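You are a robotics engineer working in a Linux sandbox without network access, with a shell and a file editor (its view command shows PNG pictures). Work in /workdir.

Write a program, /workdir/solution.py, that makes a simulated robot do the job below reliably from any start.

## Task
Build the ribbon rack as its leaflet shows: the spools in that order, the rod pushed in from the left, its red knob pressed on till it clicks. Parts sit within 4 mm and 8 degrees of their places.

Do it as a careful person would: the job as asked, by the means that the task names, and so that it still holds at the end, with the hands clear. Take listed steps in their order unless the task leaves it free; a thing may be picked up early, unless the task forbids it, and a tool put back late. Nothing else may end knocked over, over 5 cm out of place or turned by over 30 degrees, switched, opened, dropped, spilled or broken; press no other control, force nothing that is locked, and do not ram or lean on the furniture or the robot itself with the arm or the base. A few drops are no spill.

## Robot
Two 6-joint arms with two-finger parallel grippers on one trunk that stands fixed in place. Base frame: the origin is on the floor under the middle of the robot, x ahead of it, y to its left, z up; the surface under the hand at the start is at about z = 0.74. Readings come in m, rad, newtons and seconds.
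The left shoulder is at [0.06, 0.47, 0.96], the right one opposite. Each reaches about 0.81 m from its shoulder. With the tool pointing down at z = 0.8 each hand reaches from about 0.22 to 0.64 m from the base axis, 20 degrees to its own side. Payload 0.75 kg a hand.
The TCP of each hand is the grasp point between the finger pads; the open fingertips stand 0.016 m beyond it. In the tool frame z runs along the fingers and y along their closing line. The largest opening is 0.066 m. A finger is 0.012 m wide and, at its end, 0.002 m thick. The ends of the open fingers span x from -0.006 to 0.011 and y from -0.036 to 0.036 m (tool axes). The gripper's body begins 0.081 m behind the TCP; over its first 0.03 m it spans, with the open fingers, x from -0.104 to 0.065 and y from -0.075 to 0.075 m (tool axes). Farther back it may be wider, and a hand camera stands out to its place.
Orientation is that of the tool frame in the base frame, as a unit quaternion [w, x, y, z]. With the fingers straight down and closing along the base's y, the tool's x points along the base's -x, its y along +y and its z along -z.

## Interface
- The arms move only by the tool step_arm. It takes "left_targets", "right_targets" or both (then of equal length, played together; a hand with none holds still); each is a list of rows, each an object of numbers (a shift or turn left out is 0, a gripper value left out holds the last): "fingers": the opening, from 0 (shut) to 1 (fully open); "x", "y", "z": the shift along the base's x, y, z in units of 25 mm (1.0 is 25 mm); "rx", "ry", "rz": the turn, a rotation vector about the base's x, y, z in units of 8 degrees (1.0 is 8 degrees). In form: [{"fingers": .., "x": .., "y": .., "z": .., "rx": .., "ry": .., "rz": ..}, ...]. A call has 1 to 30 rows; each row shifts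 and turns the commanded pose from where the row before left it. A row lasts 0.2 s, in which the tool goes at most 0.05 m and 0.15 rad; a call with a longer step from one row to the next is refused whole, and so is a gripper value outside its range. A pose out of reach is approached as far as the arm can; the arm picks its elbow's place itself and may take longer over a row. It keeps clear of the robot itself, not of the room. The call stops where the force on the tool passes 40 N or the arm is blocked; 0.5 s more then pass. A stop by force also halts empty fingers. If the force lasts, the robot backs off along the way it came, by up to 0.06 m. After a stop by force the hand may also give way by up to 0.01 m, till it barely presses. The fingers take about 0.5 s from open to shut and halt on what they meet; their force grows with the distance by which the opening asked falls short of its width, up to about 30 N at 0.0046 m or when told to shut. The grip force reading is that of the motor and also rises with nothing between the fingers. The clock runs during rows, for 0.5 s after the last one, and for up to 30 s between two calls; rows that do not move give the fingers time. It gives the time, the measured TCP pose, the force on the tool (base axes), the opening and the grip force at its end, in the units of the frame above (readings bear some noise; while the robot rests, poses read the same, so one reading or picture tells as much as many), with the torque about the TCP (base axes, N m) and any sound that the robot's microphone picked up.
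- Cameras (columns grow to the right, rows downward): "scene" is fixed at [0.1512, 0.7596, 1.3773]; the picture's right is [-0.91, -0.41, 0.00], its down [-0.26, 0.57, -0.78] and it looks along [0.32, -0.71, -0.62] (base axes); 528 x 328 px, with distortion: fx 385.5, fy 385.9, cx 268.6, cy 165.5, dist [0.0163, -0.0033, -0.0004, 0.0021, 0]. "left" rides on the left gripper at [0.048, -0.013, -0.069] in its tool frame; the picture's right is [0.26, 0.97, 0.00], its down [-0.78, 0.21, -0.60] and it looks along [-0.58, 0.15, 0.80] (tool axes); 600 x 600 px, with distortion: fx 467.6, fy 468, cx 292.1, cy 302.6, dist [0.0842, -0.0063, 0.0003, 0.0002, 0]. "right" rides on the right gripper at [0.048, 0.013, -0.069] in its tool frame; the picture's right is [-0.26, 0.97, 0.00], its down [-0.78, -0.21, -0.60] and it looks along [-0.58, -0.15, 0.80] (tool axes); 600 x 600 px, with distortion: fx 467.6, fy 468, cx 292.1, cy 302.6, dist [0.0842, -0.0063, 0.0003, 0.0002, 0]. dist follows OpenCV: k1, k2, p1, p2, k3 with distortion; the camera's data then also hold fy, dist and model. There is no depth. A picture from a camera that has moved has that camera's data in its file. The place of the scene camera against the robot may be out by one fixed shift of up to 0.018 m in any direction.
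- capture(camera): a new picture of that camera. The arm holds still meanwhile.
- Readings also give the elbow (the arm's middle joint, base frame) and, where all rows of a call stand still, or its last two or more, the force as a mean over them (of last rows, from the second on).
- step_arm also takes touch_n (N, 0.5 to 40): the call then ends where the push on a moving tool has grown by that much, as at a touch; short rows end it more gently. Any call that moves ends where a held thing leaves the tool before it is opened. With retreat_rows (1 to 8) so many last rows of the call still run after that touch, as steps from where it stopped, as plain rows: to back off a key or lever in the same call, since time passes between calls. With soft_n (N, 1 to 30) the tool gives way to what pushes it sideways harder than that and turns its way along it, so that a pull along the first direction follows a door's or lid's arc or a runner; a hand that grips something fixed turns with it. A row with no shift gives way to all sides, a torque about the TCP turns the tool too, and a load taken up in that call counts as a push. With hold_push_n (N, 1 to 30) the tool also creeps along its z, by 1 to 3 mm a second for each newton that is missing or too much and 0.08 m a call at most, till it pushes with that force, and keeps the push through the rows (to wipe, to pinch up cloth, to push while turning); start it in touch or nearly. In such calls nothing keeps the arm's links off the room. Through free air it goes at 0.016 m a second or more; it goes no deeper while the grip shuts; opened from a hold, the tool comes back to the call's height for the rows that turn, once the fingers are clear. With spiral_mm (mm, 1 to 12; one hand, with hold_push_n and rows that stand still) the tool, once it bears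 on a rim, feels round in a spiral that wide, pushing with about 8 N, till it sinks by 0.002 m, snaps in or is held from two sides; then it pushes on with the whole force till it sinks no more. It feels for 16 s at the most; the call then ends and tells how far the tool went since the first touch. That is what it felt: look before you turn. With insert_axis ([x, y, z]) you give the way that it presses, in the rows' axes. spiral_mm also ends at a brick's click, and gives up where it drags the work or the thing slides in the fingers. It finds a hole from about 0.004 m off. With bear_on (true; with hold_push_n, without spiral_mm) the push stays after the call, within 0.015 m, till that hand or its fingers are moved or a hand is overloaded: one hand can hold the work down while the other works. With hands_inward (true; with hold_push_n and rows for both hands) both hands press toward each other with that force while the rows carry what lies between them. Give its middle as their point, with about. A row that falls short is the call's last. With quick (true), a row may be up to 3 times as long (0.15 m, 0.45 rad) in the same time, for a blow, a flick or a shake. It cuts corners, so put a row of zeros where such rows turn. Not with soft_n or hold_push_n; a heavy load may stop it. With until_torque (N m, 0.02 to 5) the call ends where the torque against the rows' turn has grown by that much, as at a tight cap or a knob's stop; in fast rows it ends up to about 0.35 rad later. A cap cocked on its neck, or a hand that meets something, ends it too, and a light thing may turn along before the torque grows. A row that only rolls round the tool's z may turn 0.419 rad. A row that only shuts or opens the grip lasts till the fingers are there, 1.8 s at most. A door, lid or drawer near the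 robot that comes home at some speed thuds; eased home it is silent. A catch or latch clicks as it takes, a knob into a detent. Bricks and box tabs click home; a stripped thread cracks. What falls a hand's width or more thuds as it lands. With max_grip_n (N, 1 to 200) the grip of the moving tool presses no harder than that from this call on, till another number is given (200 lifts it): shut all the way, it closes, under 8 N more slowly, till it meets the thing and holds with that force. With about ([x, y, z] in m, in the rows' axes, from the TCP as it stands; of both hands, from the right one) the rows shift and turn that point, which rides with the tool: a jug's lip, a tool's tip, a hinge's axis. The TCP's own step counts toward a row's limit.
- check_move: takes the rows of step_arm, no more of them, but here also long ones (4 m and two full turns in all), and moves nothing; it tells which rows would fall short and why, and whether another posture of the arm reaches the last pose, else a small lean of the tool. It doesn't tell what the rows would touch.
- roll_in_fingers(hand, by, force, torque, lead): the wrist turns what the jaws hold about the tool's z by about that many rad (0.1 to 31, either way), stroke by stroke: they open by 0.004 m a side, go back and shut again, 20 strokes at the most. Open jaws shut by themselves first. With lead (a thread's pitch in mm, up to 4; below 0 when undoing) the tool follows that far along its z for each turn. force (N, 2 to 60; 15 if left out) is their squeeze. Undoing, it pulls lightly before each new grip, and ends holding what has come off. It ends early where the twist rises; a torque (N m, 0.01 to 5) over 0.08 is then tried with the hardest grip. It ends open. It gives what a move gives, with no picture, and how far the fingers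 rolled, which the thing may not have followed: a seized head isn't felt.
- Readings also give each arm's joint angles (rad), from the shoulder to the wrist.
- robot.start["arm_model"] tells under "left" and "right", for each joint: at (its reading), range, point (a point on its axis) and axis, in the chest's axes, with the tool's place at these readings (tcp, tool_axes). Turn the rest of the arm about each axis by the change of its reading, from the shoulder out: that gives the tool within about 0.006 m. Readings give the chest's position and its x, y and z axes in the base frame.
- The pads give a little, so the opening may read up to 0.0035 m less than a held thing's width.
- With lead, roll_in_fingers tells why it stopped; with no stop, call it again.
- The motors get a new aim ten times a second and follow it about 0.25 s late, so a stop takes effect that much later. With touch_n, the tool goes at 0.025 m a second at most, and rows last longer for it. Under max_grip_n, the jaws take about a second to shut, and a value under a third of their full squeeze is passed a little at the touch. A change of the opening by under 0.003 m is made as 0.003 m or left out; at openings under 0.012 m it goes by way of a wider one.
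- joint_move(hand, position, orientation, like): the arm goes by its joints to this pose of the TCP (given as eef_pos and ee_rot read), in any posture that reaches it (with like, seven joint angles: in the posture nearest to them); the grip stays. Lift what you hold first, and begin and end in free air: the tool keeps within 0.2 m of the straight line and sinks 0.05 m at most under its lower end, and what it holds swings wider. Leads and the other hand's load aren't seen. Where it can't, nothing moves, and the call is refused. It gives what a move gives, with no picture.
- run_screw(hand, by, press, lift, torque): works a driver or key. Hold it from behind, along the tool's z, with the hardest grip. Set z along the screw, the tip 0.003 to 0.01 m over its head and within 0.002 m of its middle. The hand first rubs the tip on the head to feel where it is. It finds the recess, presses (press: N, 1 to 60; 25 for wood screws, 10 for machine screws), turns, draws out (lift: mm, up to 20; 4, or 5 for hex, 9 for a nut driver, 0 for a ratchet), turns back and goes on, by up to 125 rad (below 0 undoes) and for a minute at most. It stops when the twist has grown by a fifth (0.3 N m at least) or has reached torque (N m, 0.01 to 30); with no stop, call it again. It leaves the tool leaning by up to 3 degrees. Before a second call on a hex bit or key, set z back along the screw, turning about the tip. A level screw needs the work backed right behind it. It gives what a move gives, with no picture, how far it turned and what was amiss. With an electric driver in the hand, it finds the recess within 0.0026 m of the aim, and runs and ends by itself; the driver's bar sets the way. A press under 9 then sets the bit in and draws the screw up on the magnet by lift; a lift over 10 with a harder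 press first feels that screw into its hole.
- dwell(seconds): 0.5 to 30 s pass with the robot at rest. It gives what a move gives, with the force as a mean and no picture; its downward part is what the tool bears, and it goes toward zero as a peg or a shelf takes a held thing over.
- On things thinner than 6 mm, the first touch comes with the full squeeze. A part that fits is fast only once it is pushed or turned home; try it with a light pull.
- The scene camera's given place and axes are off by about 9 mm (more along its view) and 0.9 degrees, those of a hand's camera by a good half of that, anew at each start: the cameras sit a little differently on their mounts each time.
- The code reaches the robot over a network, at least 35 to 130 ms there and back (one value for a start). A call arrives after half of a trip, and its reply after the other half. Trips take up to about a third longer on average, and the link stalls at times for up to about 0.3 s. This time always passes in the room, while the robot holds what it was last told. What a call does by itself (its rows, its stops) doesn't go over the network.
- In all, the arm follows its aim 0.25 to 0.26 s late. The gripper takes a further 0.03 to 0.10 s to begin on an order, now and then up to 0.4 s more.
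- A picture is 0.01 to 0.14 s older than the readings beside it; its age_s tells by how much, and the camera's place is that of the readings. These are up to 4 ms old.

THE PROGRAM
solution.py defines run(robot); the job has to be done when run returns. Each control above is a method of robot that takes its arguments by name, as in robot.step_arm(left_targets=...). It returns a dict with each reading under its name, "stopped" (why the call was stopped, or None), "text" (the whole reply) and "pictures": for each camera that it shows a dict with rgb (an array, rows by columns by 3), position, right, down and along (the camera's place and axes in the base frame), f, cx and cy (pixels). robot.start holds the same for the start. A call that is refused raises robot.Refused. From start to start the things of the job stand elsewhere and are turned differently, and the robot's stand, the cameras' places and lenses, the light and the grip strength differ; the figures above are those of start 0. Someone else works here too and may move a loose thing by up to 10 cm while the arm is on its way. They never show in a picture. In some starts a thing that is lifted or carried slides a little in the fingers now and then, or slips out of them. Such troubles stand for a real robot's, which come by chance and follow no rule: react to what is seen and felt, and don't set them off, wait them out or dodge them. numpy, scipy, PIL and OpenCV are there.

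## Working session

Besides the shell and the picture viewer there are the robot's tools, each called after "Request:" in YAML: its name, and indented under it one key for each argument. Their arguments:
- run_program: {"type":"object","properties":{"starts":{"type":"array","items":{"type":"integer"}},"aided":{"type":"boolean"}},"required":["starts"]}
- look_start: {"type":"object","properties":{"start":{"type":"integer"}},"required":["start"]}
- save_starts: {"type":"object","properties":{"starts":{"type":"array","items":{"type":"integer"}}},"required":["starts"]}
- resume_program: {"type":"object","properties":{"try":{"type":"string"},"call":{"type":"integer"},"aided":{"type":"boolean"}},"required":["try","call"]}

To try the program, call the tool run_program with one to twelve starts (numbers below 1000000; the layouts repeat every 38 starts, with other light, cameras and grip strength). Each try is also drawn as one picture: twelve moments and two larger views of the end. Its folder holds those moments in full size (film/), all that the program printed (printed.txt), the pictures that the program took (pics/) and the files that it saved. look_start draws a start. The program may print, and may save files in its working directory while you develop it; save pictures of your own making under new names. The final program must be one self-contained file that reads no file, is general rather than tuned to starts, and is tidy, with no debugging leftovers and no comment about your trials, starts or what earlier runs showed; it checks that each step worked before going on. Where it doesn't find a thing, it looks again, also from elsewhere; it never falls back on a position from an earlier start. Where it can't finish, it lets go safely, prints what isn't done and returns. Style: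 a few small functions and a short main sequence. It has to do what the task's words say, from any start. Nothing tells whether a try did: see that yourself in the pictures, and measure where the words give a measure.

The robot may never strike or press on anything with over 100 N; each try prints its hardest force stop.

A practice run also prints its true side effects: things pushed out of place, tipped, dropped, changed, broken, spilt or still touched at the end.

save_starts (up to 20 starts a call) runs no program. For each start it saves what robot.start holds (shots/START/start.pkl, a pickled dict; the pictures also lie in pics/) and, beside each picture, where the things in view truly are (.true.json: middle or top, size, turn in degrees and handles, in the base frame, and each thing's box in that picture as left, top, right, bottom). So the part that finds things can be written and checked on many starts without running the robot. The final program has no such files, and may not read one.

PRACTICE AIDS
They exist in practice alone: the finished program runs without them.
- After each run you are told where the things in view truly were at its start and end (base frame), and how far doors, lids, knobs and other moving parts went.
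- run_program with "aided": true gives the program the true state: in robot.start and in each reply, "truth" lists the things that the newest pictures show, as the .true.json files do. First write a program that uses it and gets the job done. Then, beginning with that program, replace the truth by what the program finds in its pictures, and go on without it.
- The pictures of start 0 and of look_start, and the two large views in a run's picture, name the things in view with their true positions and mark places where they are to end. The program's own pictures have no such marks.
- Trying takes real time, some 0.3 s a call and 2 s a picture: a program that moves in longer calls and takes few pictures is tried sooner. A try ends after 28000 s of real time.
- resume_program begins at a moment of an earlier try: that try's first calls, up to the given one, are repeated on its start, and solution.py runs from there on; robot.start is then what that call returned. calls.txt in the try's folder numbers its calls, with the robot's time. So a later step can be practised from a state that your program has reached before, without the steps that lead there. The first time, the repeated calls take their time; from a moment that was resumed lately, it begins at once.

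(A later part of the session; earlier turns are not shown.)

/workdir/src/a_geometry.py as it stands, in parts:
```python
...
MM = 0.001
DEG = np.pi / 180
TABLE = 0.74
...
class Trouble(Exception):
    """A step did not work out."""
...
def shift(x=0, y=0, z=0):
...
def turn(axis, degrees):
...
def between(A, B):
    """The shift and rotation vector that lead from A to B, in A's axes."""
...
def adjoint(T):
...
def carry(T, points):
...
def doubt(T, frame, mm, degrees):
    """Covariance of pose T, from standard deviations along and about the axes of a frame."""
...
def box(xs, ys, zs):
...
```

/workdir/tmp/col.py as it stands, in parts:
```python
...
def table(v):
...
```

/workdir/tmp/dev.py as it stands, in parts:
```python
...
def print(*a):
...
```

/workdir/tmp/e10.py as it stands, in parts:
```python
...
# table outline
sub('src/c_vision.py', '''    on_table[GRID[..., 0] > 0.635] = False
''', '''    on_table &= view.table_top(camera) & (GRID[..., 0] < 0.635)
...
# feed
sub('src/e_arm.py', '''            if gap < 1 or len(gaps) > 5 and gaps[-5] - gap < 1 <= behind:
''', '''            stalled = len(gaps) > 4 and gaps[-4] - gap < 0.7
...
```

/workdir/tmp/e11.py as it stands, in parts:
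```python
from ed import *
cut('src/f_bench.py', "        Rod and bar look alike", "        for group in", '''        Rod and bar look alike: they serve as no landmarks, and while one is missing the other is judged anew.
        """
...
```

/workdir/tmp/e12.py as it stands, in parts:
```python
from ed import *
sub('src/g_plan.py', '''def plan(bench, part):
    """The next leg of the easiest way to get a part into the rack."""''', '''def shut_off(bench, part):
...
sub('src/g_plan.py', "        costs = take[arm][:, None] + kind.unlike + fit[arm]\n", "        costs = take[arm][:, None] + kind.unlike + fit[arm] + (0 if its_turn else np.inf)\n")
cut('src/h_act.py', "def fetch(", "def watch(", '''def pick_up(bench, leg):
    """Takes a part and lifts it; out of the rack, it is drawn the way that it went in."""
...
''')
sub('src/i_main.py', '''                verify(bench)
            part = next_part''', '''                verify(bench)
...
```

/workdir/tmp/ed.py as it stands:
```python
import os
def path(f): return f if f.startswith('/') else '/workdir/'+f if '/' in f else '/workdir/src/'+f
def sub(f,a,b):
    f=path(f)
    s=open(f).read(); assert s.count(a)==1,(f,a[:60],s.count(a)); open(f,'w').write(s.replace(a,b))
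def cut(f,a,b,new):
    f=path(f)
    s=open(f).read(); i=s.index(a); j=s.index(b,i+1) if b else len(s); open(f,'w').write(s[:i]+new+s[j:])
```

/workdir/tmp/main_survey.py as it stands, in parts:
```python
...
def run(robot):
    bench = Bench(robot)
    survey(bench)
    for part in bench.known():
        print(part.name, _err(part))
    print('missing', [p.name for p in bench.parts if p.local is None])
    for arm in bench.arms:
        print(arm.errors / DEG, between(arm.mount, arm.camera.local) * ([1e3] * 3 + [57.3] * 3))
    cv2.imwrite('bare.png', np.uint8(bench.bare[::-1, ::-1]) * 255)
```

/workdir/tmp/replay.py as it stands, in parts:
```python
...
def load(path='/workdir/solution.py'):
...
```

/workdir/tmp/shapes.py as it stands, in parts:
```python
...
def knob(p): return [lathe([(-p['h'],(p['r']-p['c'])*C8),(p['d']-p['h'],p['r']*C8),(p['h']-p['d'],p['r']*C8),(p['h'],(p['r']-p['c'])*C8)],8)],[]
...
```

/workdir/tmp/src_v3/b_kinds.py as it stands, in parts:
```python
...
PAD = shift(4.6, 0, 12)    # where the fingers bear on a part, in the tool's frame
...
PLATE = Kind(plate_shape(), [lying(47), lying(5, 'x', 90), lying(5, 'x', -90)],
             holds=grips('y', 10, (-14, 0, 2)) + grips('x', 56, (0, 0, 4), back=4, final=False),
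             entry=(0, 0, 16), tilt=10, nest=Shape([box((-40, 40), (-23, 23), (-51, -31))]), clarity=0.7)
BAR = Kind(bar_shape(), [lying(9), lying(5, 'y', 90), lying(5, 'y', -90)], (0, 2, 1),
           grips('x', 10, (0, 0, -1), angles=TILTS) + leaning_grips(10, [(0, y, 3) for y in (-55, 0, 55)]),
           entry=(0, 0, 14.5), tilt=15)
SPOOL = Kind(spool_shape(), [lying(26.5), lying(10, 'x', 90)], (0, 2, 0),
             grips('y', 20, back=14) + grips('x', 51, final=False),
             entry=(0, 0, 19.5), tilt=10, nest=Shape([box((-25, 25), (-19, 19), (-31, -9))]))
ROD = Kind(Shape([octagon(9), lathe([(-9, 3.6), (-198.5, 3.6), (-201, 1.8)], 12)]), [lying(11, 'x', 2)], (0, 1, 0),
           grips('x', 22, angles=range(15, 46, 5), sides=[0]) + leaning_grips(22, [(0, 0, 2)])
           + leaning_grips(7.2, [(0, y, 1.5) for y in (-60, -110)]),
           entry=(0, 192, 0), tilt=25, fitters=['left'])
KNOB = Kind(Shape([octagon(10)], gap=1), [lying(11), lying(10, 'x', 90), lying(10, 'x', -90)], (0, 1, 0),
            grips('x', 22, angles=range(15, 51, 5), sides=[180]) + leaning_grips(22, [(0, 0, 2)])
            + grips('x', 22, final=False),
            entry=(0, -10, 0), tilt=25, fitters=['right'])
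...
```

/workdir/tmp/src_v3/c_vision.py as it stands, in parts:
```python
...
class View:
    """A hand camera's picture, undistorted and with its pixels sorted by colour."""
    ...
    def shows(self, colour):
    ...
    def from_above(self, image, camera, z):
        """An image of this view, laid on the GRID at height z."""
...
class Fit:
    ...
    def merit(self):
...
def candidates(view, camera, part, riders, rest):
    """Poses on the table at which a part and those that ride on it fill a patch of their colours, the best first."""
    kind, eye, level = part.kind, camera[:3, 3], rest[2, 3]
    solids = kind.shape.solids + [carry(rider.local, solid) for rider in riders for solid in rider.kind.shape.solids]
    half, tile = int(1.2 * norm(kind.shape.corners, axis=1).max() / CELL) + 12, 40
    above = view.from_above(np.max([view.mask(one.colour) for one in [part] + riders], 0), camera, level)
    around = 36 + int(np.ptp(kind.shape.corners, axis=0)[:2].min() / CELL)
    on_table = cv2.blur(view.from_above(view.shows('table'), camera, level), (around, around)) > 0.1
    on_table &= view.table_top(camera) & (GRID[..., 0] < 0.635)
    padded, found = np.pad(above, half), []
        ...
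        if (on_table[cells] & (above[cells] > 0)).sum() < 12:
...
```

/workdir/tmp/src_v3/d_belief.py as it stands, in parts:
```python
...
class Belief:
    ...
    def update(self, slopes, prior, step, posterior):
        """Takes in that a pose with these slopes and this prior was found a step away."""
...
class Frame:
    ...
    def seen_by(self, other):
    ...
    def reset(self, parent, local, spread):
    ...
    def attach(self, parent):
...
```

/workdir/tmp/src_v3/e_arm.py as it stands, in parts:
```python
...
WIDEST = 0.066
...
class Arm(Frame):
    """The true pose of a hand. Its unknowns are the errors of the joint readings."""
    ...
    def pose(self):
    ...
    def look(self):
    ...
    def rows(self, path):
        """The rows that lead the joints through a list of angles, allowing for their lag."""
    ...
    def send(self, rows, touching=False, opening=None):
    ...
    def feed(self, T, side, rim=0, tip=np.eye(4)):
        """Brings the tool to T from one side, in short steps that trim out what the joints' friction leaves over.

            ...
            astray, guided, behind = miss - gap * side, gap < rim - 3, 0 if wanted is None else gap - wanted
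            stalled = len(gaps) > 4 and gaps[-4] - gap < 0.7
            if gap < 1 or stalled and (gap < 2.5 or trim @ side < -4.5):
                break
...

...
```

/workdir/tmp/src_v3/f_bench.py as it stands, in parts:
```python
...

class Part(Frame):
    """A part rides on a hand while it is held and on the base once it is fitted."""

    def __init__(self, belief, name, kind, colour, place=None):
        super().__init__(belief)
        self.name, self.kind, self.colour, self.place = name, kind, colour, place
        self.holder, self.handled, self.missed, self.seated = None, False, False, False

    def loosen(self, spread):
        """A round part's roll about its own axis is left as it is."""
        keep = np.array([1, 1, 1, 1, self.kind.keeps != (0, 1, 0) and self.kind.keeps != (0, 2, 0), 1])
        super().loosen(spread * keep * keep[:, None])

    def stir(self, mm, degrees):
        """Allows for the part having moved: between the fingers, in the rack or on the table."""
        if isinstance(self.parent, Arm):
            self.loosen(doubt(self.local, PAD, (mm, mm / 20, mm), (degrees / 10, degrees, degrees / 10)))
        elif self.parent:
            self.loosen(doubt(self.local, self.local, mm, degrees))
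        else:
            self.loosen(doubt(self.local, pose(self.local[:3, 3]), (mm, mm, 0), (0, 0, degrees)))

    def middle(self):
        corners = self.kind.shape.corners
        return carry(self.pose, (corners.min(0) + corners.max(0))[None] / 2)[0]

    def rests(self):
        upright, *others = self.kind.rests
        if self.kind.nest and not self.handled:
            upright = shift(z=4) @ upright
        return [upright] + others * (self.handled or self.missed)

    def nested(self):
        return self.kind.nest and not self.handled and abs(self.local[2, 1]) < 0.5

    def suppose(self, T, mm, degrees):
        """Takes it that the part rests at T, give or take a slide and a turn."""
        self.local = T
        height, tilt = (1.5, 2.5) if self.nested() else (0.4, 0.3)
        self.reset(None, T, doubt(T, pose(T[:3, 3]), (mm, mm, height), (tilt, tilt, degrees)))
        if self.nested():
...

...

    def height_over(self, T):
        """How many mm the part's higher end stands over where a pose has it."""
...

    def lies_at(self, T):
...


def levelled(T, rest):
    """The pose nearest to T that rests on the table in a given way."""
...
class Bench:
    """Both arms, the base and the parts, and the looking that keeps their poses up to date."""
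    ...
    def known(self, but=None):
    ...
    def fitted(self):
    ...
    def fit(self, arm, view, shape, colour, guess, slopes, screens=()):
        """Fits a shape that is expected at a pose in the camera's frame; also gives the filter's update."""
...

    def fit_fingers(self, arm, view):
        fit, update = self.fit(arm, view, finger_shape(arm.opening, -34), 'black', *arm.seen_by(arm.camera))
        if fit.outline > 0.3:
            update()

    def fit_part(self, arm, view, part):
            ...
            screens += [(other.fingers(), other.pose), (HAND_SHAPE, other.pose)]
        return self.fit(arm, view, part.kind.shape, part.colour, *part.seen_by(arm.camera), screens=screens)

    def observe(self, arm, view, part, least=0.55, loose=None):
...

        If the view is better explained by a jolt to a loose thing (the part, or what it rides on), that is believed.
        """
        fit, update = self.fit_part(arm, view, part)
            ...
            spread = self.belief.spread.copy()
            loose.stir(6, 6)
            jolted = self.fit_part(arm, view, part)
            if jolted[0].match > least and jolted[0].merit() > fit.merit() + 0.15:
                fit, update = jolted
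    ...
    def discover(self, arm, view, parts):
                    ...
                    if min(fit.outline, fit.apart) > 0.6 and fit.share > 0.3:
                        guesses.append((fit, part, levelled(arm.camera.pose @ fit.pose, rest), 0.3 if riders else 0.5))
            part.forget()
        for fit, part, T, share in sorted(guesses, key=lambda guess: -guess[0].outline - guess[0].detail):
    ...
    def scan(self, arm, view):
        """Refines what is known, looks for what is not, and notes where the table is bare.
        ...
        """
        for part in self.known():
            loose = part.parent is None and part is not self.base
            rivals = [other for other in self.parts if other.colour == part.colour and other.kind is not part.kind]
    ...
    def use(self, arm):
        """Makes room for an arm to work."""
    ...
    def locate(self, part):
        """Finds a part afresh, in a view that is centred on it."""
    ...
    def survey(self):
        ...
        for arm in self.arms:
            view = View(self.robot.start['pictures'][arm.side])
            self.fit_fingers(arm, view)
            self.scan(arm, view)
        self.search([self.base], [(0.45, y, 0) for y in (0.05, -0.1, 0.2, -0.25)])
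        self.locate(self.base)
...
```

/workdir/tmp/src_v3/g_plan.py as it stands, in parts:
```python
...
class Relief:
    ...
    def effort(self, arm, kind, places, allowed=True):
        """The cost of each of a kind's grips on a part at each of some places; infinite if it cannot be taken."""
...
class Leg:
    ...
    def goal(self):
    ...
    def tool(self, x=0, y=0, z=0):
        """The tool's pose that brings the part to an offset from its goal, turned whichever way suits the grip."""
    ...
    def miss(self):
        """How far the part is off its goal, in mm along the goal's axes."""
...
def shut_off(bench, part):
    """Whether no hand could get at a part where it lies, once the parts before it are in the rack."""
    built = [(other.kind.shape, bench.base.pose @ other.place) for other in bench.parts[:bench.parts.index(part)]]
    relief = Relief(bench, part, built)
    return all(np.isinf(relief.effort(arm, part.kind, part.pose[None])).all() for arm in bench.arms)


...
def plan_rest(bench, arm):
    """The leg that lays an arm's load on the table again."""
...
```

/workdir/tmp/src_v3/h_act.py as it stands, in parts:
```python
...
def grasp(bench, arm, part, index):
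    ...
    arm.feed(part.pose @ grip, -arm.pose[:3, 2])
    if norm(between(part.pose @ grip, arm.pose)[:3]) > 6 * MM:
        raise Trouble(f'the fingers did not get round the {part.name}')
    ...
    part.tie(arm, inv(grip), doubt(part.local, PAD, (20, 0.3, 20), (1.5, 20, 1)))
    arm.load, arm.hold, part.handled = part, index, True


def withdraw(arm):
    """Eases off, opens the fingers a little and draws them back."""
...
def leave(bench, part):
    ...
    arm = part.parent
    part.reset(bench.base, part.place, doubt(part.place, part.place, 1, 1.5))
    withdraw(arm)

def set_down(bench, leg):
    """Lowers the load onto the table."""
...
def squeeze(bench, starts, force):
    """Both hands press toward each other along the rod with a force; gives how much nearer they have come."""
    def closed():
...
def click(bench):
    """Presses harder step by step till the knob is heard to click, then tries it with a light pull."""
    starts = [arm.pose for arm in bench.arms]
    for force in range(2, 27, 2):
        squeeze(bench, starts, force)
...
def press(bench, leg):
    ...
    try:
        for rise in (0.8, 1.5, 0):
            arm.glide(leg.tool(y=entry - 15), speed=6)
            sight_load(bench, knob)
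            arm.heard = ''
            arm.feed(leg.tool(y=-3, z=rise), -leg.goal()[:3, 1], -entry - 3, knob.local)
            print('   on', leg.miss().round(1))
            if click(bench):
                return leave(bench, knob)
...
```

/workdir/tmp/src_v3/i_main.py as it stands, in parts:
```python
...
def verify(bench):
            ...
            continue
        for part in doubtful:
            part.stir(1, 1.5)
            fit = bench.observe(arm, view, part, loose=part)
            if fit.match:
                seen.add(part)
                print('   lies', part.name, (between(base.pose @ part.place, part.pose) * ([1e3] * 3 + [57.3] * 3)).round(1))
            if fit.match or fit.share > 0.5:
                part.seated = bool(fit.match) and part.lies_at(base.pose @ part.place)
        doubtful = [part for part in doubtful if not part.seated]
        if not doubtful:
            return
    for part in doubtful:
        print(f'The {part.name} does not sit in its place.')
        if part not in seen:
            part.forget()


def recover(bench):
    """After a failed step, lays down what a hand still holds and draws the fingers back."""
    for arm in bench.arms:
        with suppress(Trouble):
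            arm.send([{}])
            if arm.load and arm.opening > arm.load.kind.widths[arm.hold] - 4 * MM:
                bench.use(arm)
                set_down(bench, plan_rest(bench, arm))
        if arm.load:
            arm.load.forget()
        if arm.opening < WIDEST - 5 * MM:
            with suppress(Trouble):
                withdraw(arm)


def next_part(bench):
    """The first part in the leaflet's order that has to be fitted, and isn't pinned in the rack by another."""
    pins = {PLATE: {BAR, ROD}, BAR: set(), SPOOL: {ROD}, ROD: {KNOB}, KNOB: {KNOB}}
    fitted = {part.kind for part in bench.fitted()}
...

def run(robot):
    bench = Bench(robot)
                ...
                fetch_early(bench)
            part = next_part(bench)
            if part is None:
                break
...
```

```bash
cd /workdir/tmp; cat > e2.py <<'E'
from ed import *
# --- vision
sub('c_vision.py','''    on_table = cv2.blur(view.from_above(view.shows('table'), camera, level), (around, around)) > 0.1
''','''    ground = view.shows('table') | view.shows('blue') & part.fallen
    on_table = cv2.blur(view.from_above(ground, camera, level), (around, around)) > 0.1
''')
# --- arm
sub('e_arm.py','''        self.load, self.hold, self.parked, self.heard = None, None, False, \'\'''','''        self.load, self.hold, self.parked, self.gauged, self.heard = None, None, False, False, \'\'''')
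sub('e_arm.py','''            stalled = len(gaps) > 4 and gaps[-4] - gap < 0.7
''','''            stalled = len(gaps) > 4 and gaps[-4] - gap < 0.7 and not 0 < rim < gap - 4
''')
# --- bench
cut('f_bench.py','class Part(Frame):','    def height_over','''class Part(Frame):
    """A part rides on a hand while it is held and on the base once it is fitted."""

    def __init__(self, belief, name, kind, colour, place=None):
        super().__init__(belief)
        self.name, self.kind, self.colour, self.place, self.holder = name, kind, colour, place, None
        self.handled = self.missed = self.fallen = self.seated = False

    def loosen(self, spread):
        """A round part's roll about its own axis is left as it is."""
        keep = np.array([1, 1, 1, 1, self.kind not in (SPOOL, ROD, KNOB), 1])
        super().loosen(spread * keep * keep[:, None])

    def stir(self, mm, degrees):
        """Allows for the part having moved: between the fingers, in the rack or on the table."""
        if isinstance(self.parent, Arm):
            self.loosen(doubt(self.local, PAD, (mm, mm / 20, mm), (degrees / 10, degrees, degrees / 10)))
        elif self.parent and self.kind is ROD:
            self.loosen(doubt(self.local, self.local, (mm / 8, mm, mm / 8), degrees / 25))
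        elif self.parent:
            self.loosen(doubt(self.local, self.local, mm, degrees))
        else:
            self.loosen(doubt(self.local, pose(self.local[:3, 3]), (mm, mm, 0), (0, 0, degrees)))

    def middle(self):
        corners = self.kind.shape.corners
        return carry(self.pose, (corners.min(0) + corners.max(0))[None] / 2)[0]

    def rolls(self):
        """The turns to try on an eight-sided part that neither the fingers nor the table hold by a flat."""
        free = isinstance(self.parent, Part) or self.fallen or abs(self.pose[2, 1]) > 0.7
        return turn('y', [0, -11, 11, 22] if free and self.kind in (ROD, KNOB) else [0])

    def rests(self):
        """The ways to lie that are worth looking for; a fallen part may lie askew on other things."""
        upright, *others = self.kind.rests
        if self.fallen:
            tilts = [np.eye(4), *turn('x', [-28, 28]), *turn('y', [-28, 28])]
            return [shift(z=rise) @ pose(rest[:3, 3], (tilt @ rest)[:3, :3])
                    for rest in self.kind.rests for tilt in tilts for rise in (6, 28)]
        if self.kind.nest and not self.handled:
            upright = shift(z=4) @ upright
        return [upright] + others * (self.handled or self.missed)

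    def nested(self):
        return self.kind.nest and not self.handled and abs(self.local[2, 1]) < 0.5

    def suppose(self, T, mm, degrees):
        """Takes it that the part rests at T, give or take a slide and a turn."""
        self.local = T
        height, tilt = (10, 15) if self.fallen else (1.5, 2.5) if self.nested() else (0.4, 0.3)
        self.reset(None, T, doubt(T, pose(T[:3, 3]), (mm, mm, height), (tilt, tilt, degrees)))
        if self.nested():
            self.holder = T

    def forget(self):
        self.parent, self.local, self.seated = None, None, False
        if not self.handled:
            self.holder = None

    def fall(self):
        """Takes it that the part lies somewhere beneath where it was."""
        self.fallen, self.seated = True, False
        self.suppose(shift(z=(TABLE - self.middle()[2]) / MM + 25) @ self.pose, 40, 30)

''')
sub('f_bench.py','''        if fit.outline > 0.3:
            update()
''','''        if fit.outline > 0.93:
            update()
            arm.gauged = True
''')
sub('f_bench.py','''    def fit_fingers(self, arm, view):
''','''    def gauge(self, arm, view):
        """Finds the camera's place on the hand from the fingers' outline."""
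''')
sub('f_bench.py','''        return self.fit(arm, view, part.kind.shape, part.colour, *part.seen_by(arm.camera), screens=screens)
''','''        guess, slopes = part.seen_by(arm.camera)
        return max((self.fit(arm, view, part.kind.shape, part.colour, guess @ roll, adjoint(inv(roll)) @ slopes, screens)
                    for roll in part.rolls()), key=lambda result: result[0].merit())
''')
sub('f_bench.py','''        If the view is better explained by a jolt to a loose thing (the part, or what it rides on), that is believed.
''','''        If the view is better explained by a jolt to a loose thing (the part, or what it rides on) or to the
        arm that looks, that is believed.
''')
sub('f_bench.py','''            loose.stir(6, 6)
''','''            loose.stir(6, 6)
            arm.loosen(np.eye(6) * (0.3 * DEG) ** 2)
''')
sub('f_bench.py','''                        guesses.append((fit, part, levelled(arm.camera.pose @ fit.pose, rest), 0.3 if riders else 0.5))
''','''                        T = arm.camera.pose @ fit.pose
                        guesses.append((fit, part, T if part.fallen else levelled(T, rest), 0.3 if riders else 0.5))
''')
sub('f_bench.py','''        for part in self.known():
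            loose = part.parent is None''','''        if not arm.gauged:
            self.gauge(arm, view)
        for part in self.known():
            loose = part.parent is None''')
sub('f_bench.py','''            view = View(self.robot.start['pictures'][arm.side])
            self.fit_fingers(arm, view)
            self.scan(arm, view)
''','''            self.scan(arm, View(self.robot.start['pictures'][arm.side]))
''')
# --- plan
sub('g_plan.py','''    """Whether no hand could get at a part where it lies, once the parts before it are in the rack."""''',
 '''    """Whether the hands might not get at a part where it lies, once the parts before it are in the rack."""''')
sub('g_plan.py','''    return all(np.isinf(relief.effort(arm, part.kind, part.pose[None])).all() for arm in bench.arms)
''','''    places = pose(MM * np.array(box((-3, 3), (-3, 3), [0]))) @ part.pose
    return np.isinf([relief.effort(arm, part.kind, places) for arm in bench.arms]).all((0, 2)).any()
''')
# --- act
sub('h_act.py','''    if norm(between(part.pose @ grip, arm.pose)[:3]) > 6 * MM:''','''    if between(arm.pose, part.pose @ grip)[2] > 6 * MM:''')
sub('h_act.py','''    arm.load, arm.hold, part.handled = part, index, True
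''','''    arm.load, arm.hold, part.handled, part.fallen = part, index, True, False
''')
sub('h_act.py','''    part.reset(bench.base, part.place, doubt(part.place, part.place, 1, 1.5))
''','''    part.reset(bench.base, part.place, doubt(part.place, part.place, 0.7, 0.3))
    part.stir(0.7, 1.5)
''')
sub('h_act.py','''    """Both hands press toward each other along the rod with a force; gives how much nearer they have come."""''',
'''    """Both hands press toward each other along the rod with a force; gives how much nearer they have come."""''')
sub('h_act.py','''    for force in range(2, 27, 2):''','''    for force in range(2, 21, 2):''')
sub('h_act.py','''        for rise in (0.8, 1.5, 0):
''','''        for ahead, rise in [(0, 0.8), (0, 0.8), (1.5, 1.5), (-1.5, 1.5), (0, -1)]:
''')
sub('h_act.py','''            arm.feed(leg.tool(y=-3, z=rise), -leg.goal()[:3, 1], -entry - 3, knob.local)
            print('   on', leg.miss().round(1))
            if click(bench):''','''            arm.feed(leg.tool(ahead, -3, rise), -leg.goal()[:3, 1], -entry - 3, knob.local)
            print('   on', leg.miss().round(1))
            if leg.miss()[1] > entry + 1.5 and click(bench):''')
# --- main
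cut('i_main.py','''    for part in doubtful:
        print(f'The''','def run(robot)','''    for part in doubtful:
        print(f'The {part.name} was not seen in its place.')
        if part not in seen and not pinned(bench, part):
            part.fall()


def recover(bench):
    """After a failed step, lays down what a hand still holds, draws the fingers back and looks for what fell."""
    for arm in bench.arms:
        with suppress(Trouble):
            arm.send([{}])
            if arm.load and arm.opening > arm.load.kind.widths[arm.hold] - 4 * MM:
                bench.use(arm)
                set_down(bench, plan_rest(bench, arm))
        with suppress(Trouble):
            if arm.load:
                arm.load.fall()
            if arm.opening < WIDEST - 5 * MM:
                withdraw(arm)
    for part in bench.parts:
        if part.fallen and part.parent is None and part.local is not None:
            with suppress(Trouble):
                bench.locate(part)
                if part.kind is not KNOB and part.lies_at(bench.base.pose @ part.place):
                    part.fallen = False
                    part.attach(bench.base)


def pinned(bench, part):
    """Whether a part is in the rack and cannot be taken out again."""
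    pins = {PLATE: (BAR, ROD), BAR: (), SPOOL: (ROD,), ROD: (KNOB,), KNOB: (KNOB,)}[part.kind]
    return part.parent is bench.base and any(other.kind in pins for other in bench.fitted())


''')
sub('i_main.py','''            part = next_part(bench)
''','''            part = next((part for part in bench.parts if not (part.seated or pinned(bench, part))), None)
''')
E
python3 e2.py; cd ..; cat > tmp/main_drop.py <<'E'


# ---- dev: emulated drops and moved things
LIMIT = 3000
_send0, _locate0 = Arm.send, Bench.locate
_D = {}


def _setup(bench):
    if not _D:
        rng = np.random.default_rng(int(abs(bench.robot.start['left_force'][0]) * 1000 + bench.robot.start['pictures']['left']['f'] * 100))
        order = rng.permutation(9)
        _D.update(rng=rng, drop={bench.parts[i]: int(rng.integers(0, 7)) for i in order[:NDROP]}, move={bench.parts[i] for i in order[NDROP:NDROP + NMOVE]}, bench=bench)
        print('PLAN drop', {p.name: k for p, k in _D['drop'].items()}, 'move', [p.name for p in _D['move']])


def _send(self, rows, touching=False, opening=None):
    part = self.load
    if part is not None and part in _D.get('drop', {}) and opening is None and self.opening > 0.003 and not (part.kind is ROD and _D['bench'].parts[-1].handled):
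        near = norm((inv(_D['bench'].base.pose @ part.place) @ part.pose)[:3, 3] / MM - part.kind.entry) < 16
        if _D['drop'][part] <= 0 or near:
            del _D['drop'][part]
            k = int(_D['rng'].integers(0, len(rows))) if not near else 0
            if k:
                _send0(self, rows[:k], touching)
            low = carry(part.pose, part.kind.shape.corners)[:, 2].min()
            print('DROP', part.name, 'at', (part.middle() * 1e3).round(), 'rel base', ((part.middle() - _D['bench'].base.middle()) * 1e3).round(), 'low', round((low - TABLE) * 1e3))
            _send0(self, [{}, {}], True, self.opening + 0.005)
            _send0(self, [{}], True, 0)
            raise Trouble('emulated drop')
        _D['drop'][part] -= 1
    return _send0(self, rows, touching, opening)


def _locate1(bench, part):
    _setup(bench)
    _locate0(bench, part)
    if part in _D['move'] and not part.handled:
        _D['move'].discard(part)
        a = _D['rng'].uniform(0, 6.28)
        d = _D['rng'].uniform(20, 90) * np.array([np.cos(a), np.sin(a)])
        print('MOVE', part.name, d.round())
        c = pose(part.middle())
        part.suppose(shift(*d) @ c @ turn('z', _D['rng'].uniform(-25, 25)) @ inv(c) @ part.pose, 1, 1)


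Arm.send, Bench.locate = _send, _locate1
NDROP, NMOVE = 3, 1
E
./mk.sh; time python3 tmp/replay.py runs/026_start1036 2>&1 | tail -5; grep -E " knob |lies knob| rod " tmp/rp/log.txt | tail -8 | cut -c1-200
```

```text
1759 solution.py
Trouble: the pink spool was not gripped
CAMERA MISMATCH at 264
calls 262 clock 432.4 real 102 cpu 104
end of log
   ov34 #163 r knob             ok m 1.00 d 0.90 sh 1.00 su 0 step [ 0.6  0.   0.1 -0.  -0.   0.1] at [427.  133.7 751.1] yaw -114.1 ERR [-0.  -3.3  0.1] (yaw 138.0 tilt 90)
   ov34 #163 r rod              ok m 0.95 d 0.92 sh 1.00 su 1 step [-0.   0.   0.7  0.3  0.1  0. ] at [307.4 150.8 747.5] yaw 105.9 ERR [ 0.4 -2.2 -0.5] (yaw 107.0 tilt 92)
   ov35 #165 r rod              ok m 1.00 d 1.00 sh 0.47 su 0 step [ 0.3 -0.3  0.  -0.   0.   0. ] at [307.8 150.4 747.5] yaw 105.9 ERR [ 0.8 -2.6 -0.5] (yaw 107.0 tilt 92)
   ov36 #167 r knob             ok m 1.00 d 0.90 sh 1.00 su 0 step [ 0.1  0.1 -0.  -0.  -0.   0.1] at [427.1 133.3 751. ] yaw -113.9 ERR [ 0.1 -3.7  0. ] (yaw 138.0 tilt 90)
   ov36 #167 r rod              ok m 0.96 d 0.92 sh 1.00 su 1 step [-0.   0.   0.6  0.2  0.   0. ] at [307.5 150.2 747.5] yaw 105.9 ERR [ 0.5 -2.8 -0.5] (yaw 107.0 tilt 92)
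   ov37 #169 r rod              ok m 0.99 d 1.00 sh 0.47 su 0 step [ 0.2 -0.1 -0.  -0.   0.   0. ] at [307.7 150.1 747.5] yaw 105.9 ERR [ 0.7 -2.9 -0.5] (yaw 107.0 tilt 92)
   ov38 #171 r knob             ok m 1.00 d 0.87 sh 0.65 su 0 step [-0.1 -0.1 -0.  -0.1 -0.  -0. ] at [427.2 133.2 751. ] yaw -113.9 ERR [ 0.2 -3.8 -0. ] (yaw 138.0 tilt 90)
   ov38 #171 r rod              ok m 0.99 d 0.95 sh 0.79 su 0 step [ 0.   0.   0.3  0.2  0.  -0. ] at [307.3 150.  747.6] yaw 105.9 ERR [ 0.3 -3.  -0.4] (yaw 107.0 tilt 92)
real	1m43.380s
user	1m42.670s
sys	0m1.636s
```

```bash
cd /workdir/tmp; cat > e3.py <<'E'
from ed import *
sub('f_bench.py','''            self.scan(arm, View(self.robot.start['pictures'][arm.side]))
''','''            self.scan(arm, arm.look())
''')
sub('i_main.py','''    for part in bench.parts:
        if part.fallen and part.parent is None and part.local is not None:
''','''    for part in bench.known():
        if part.fallen and bench.base.local is not None:
''')
E
python3 e3.py; cd ..; ./mk.sh tmp/main_drop.py
```

```text
1807 solution.py
```

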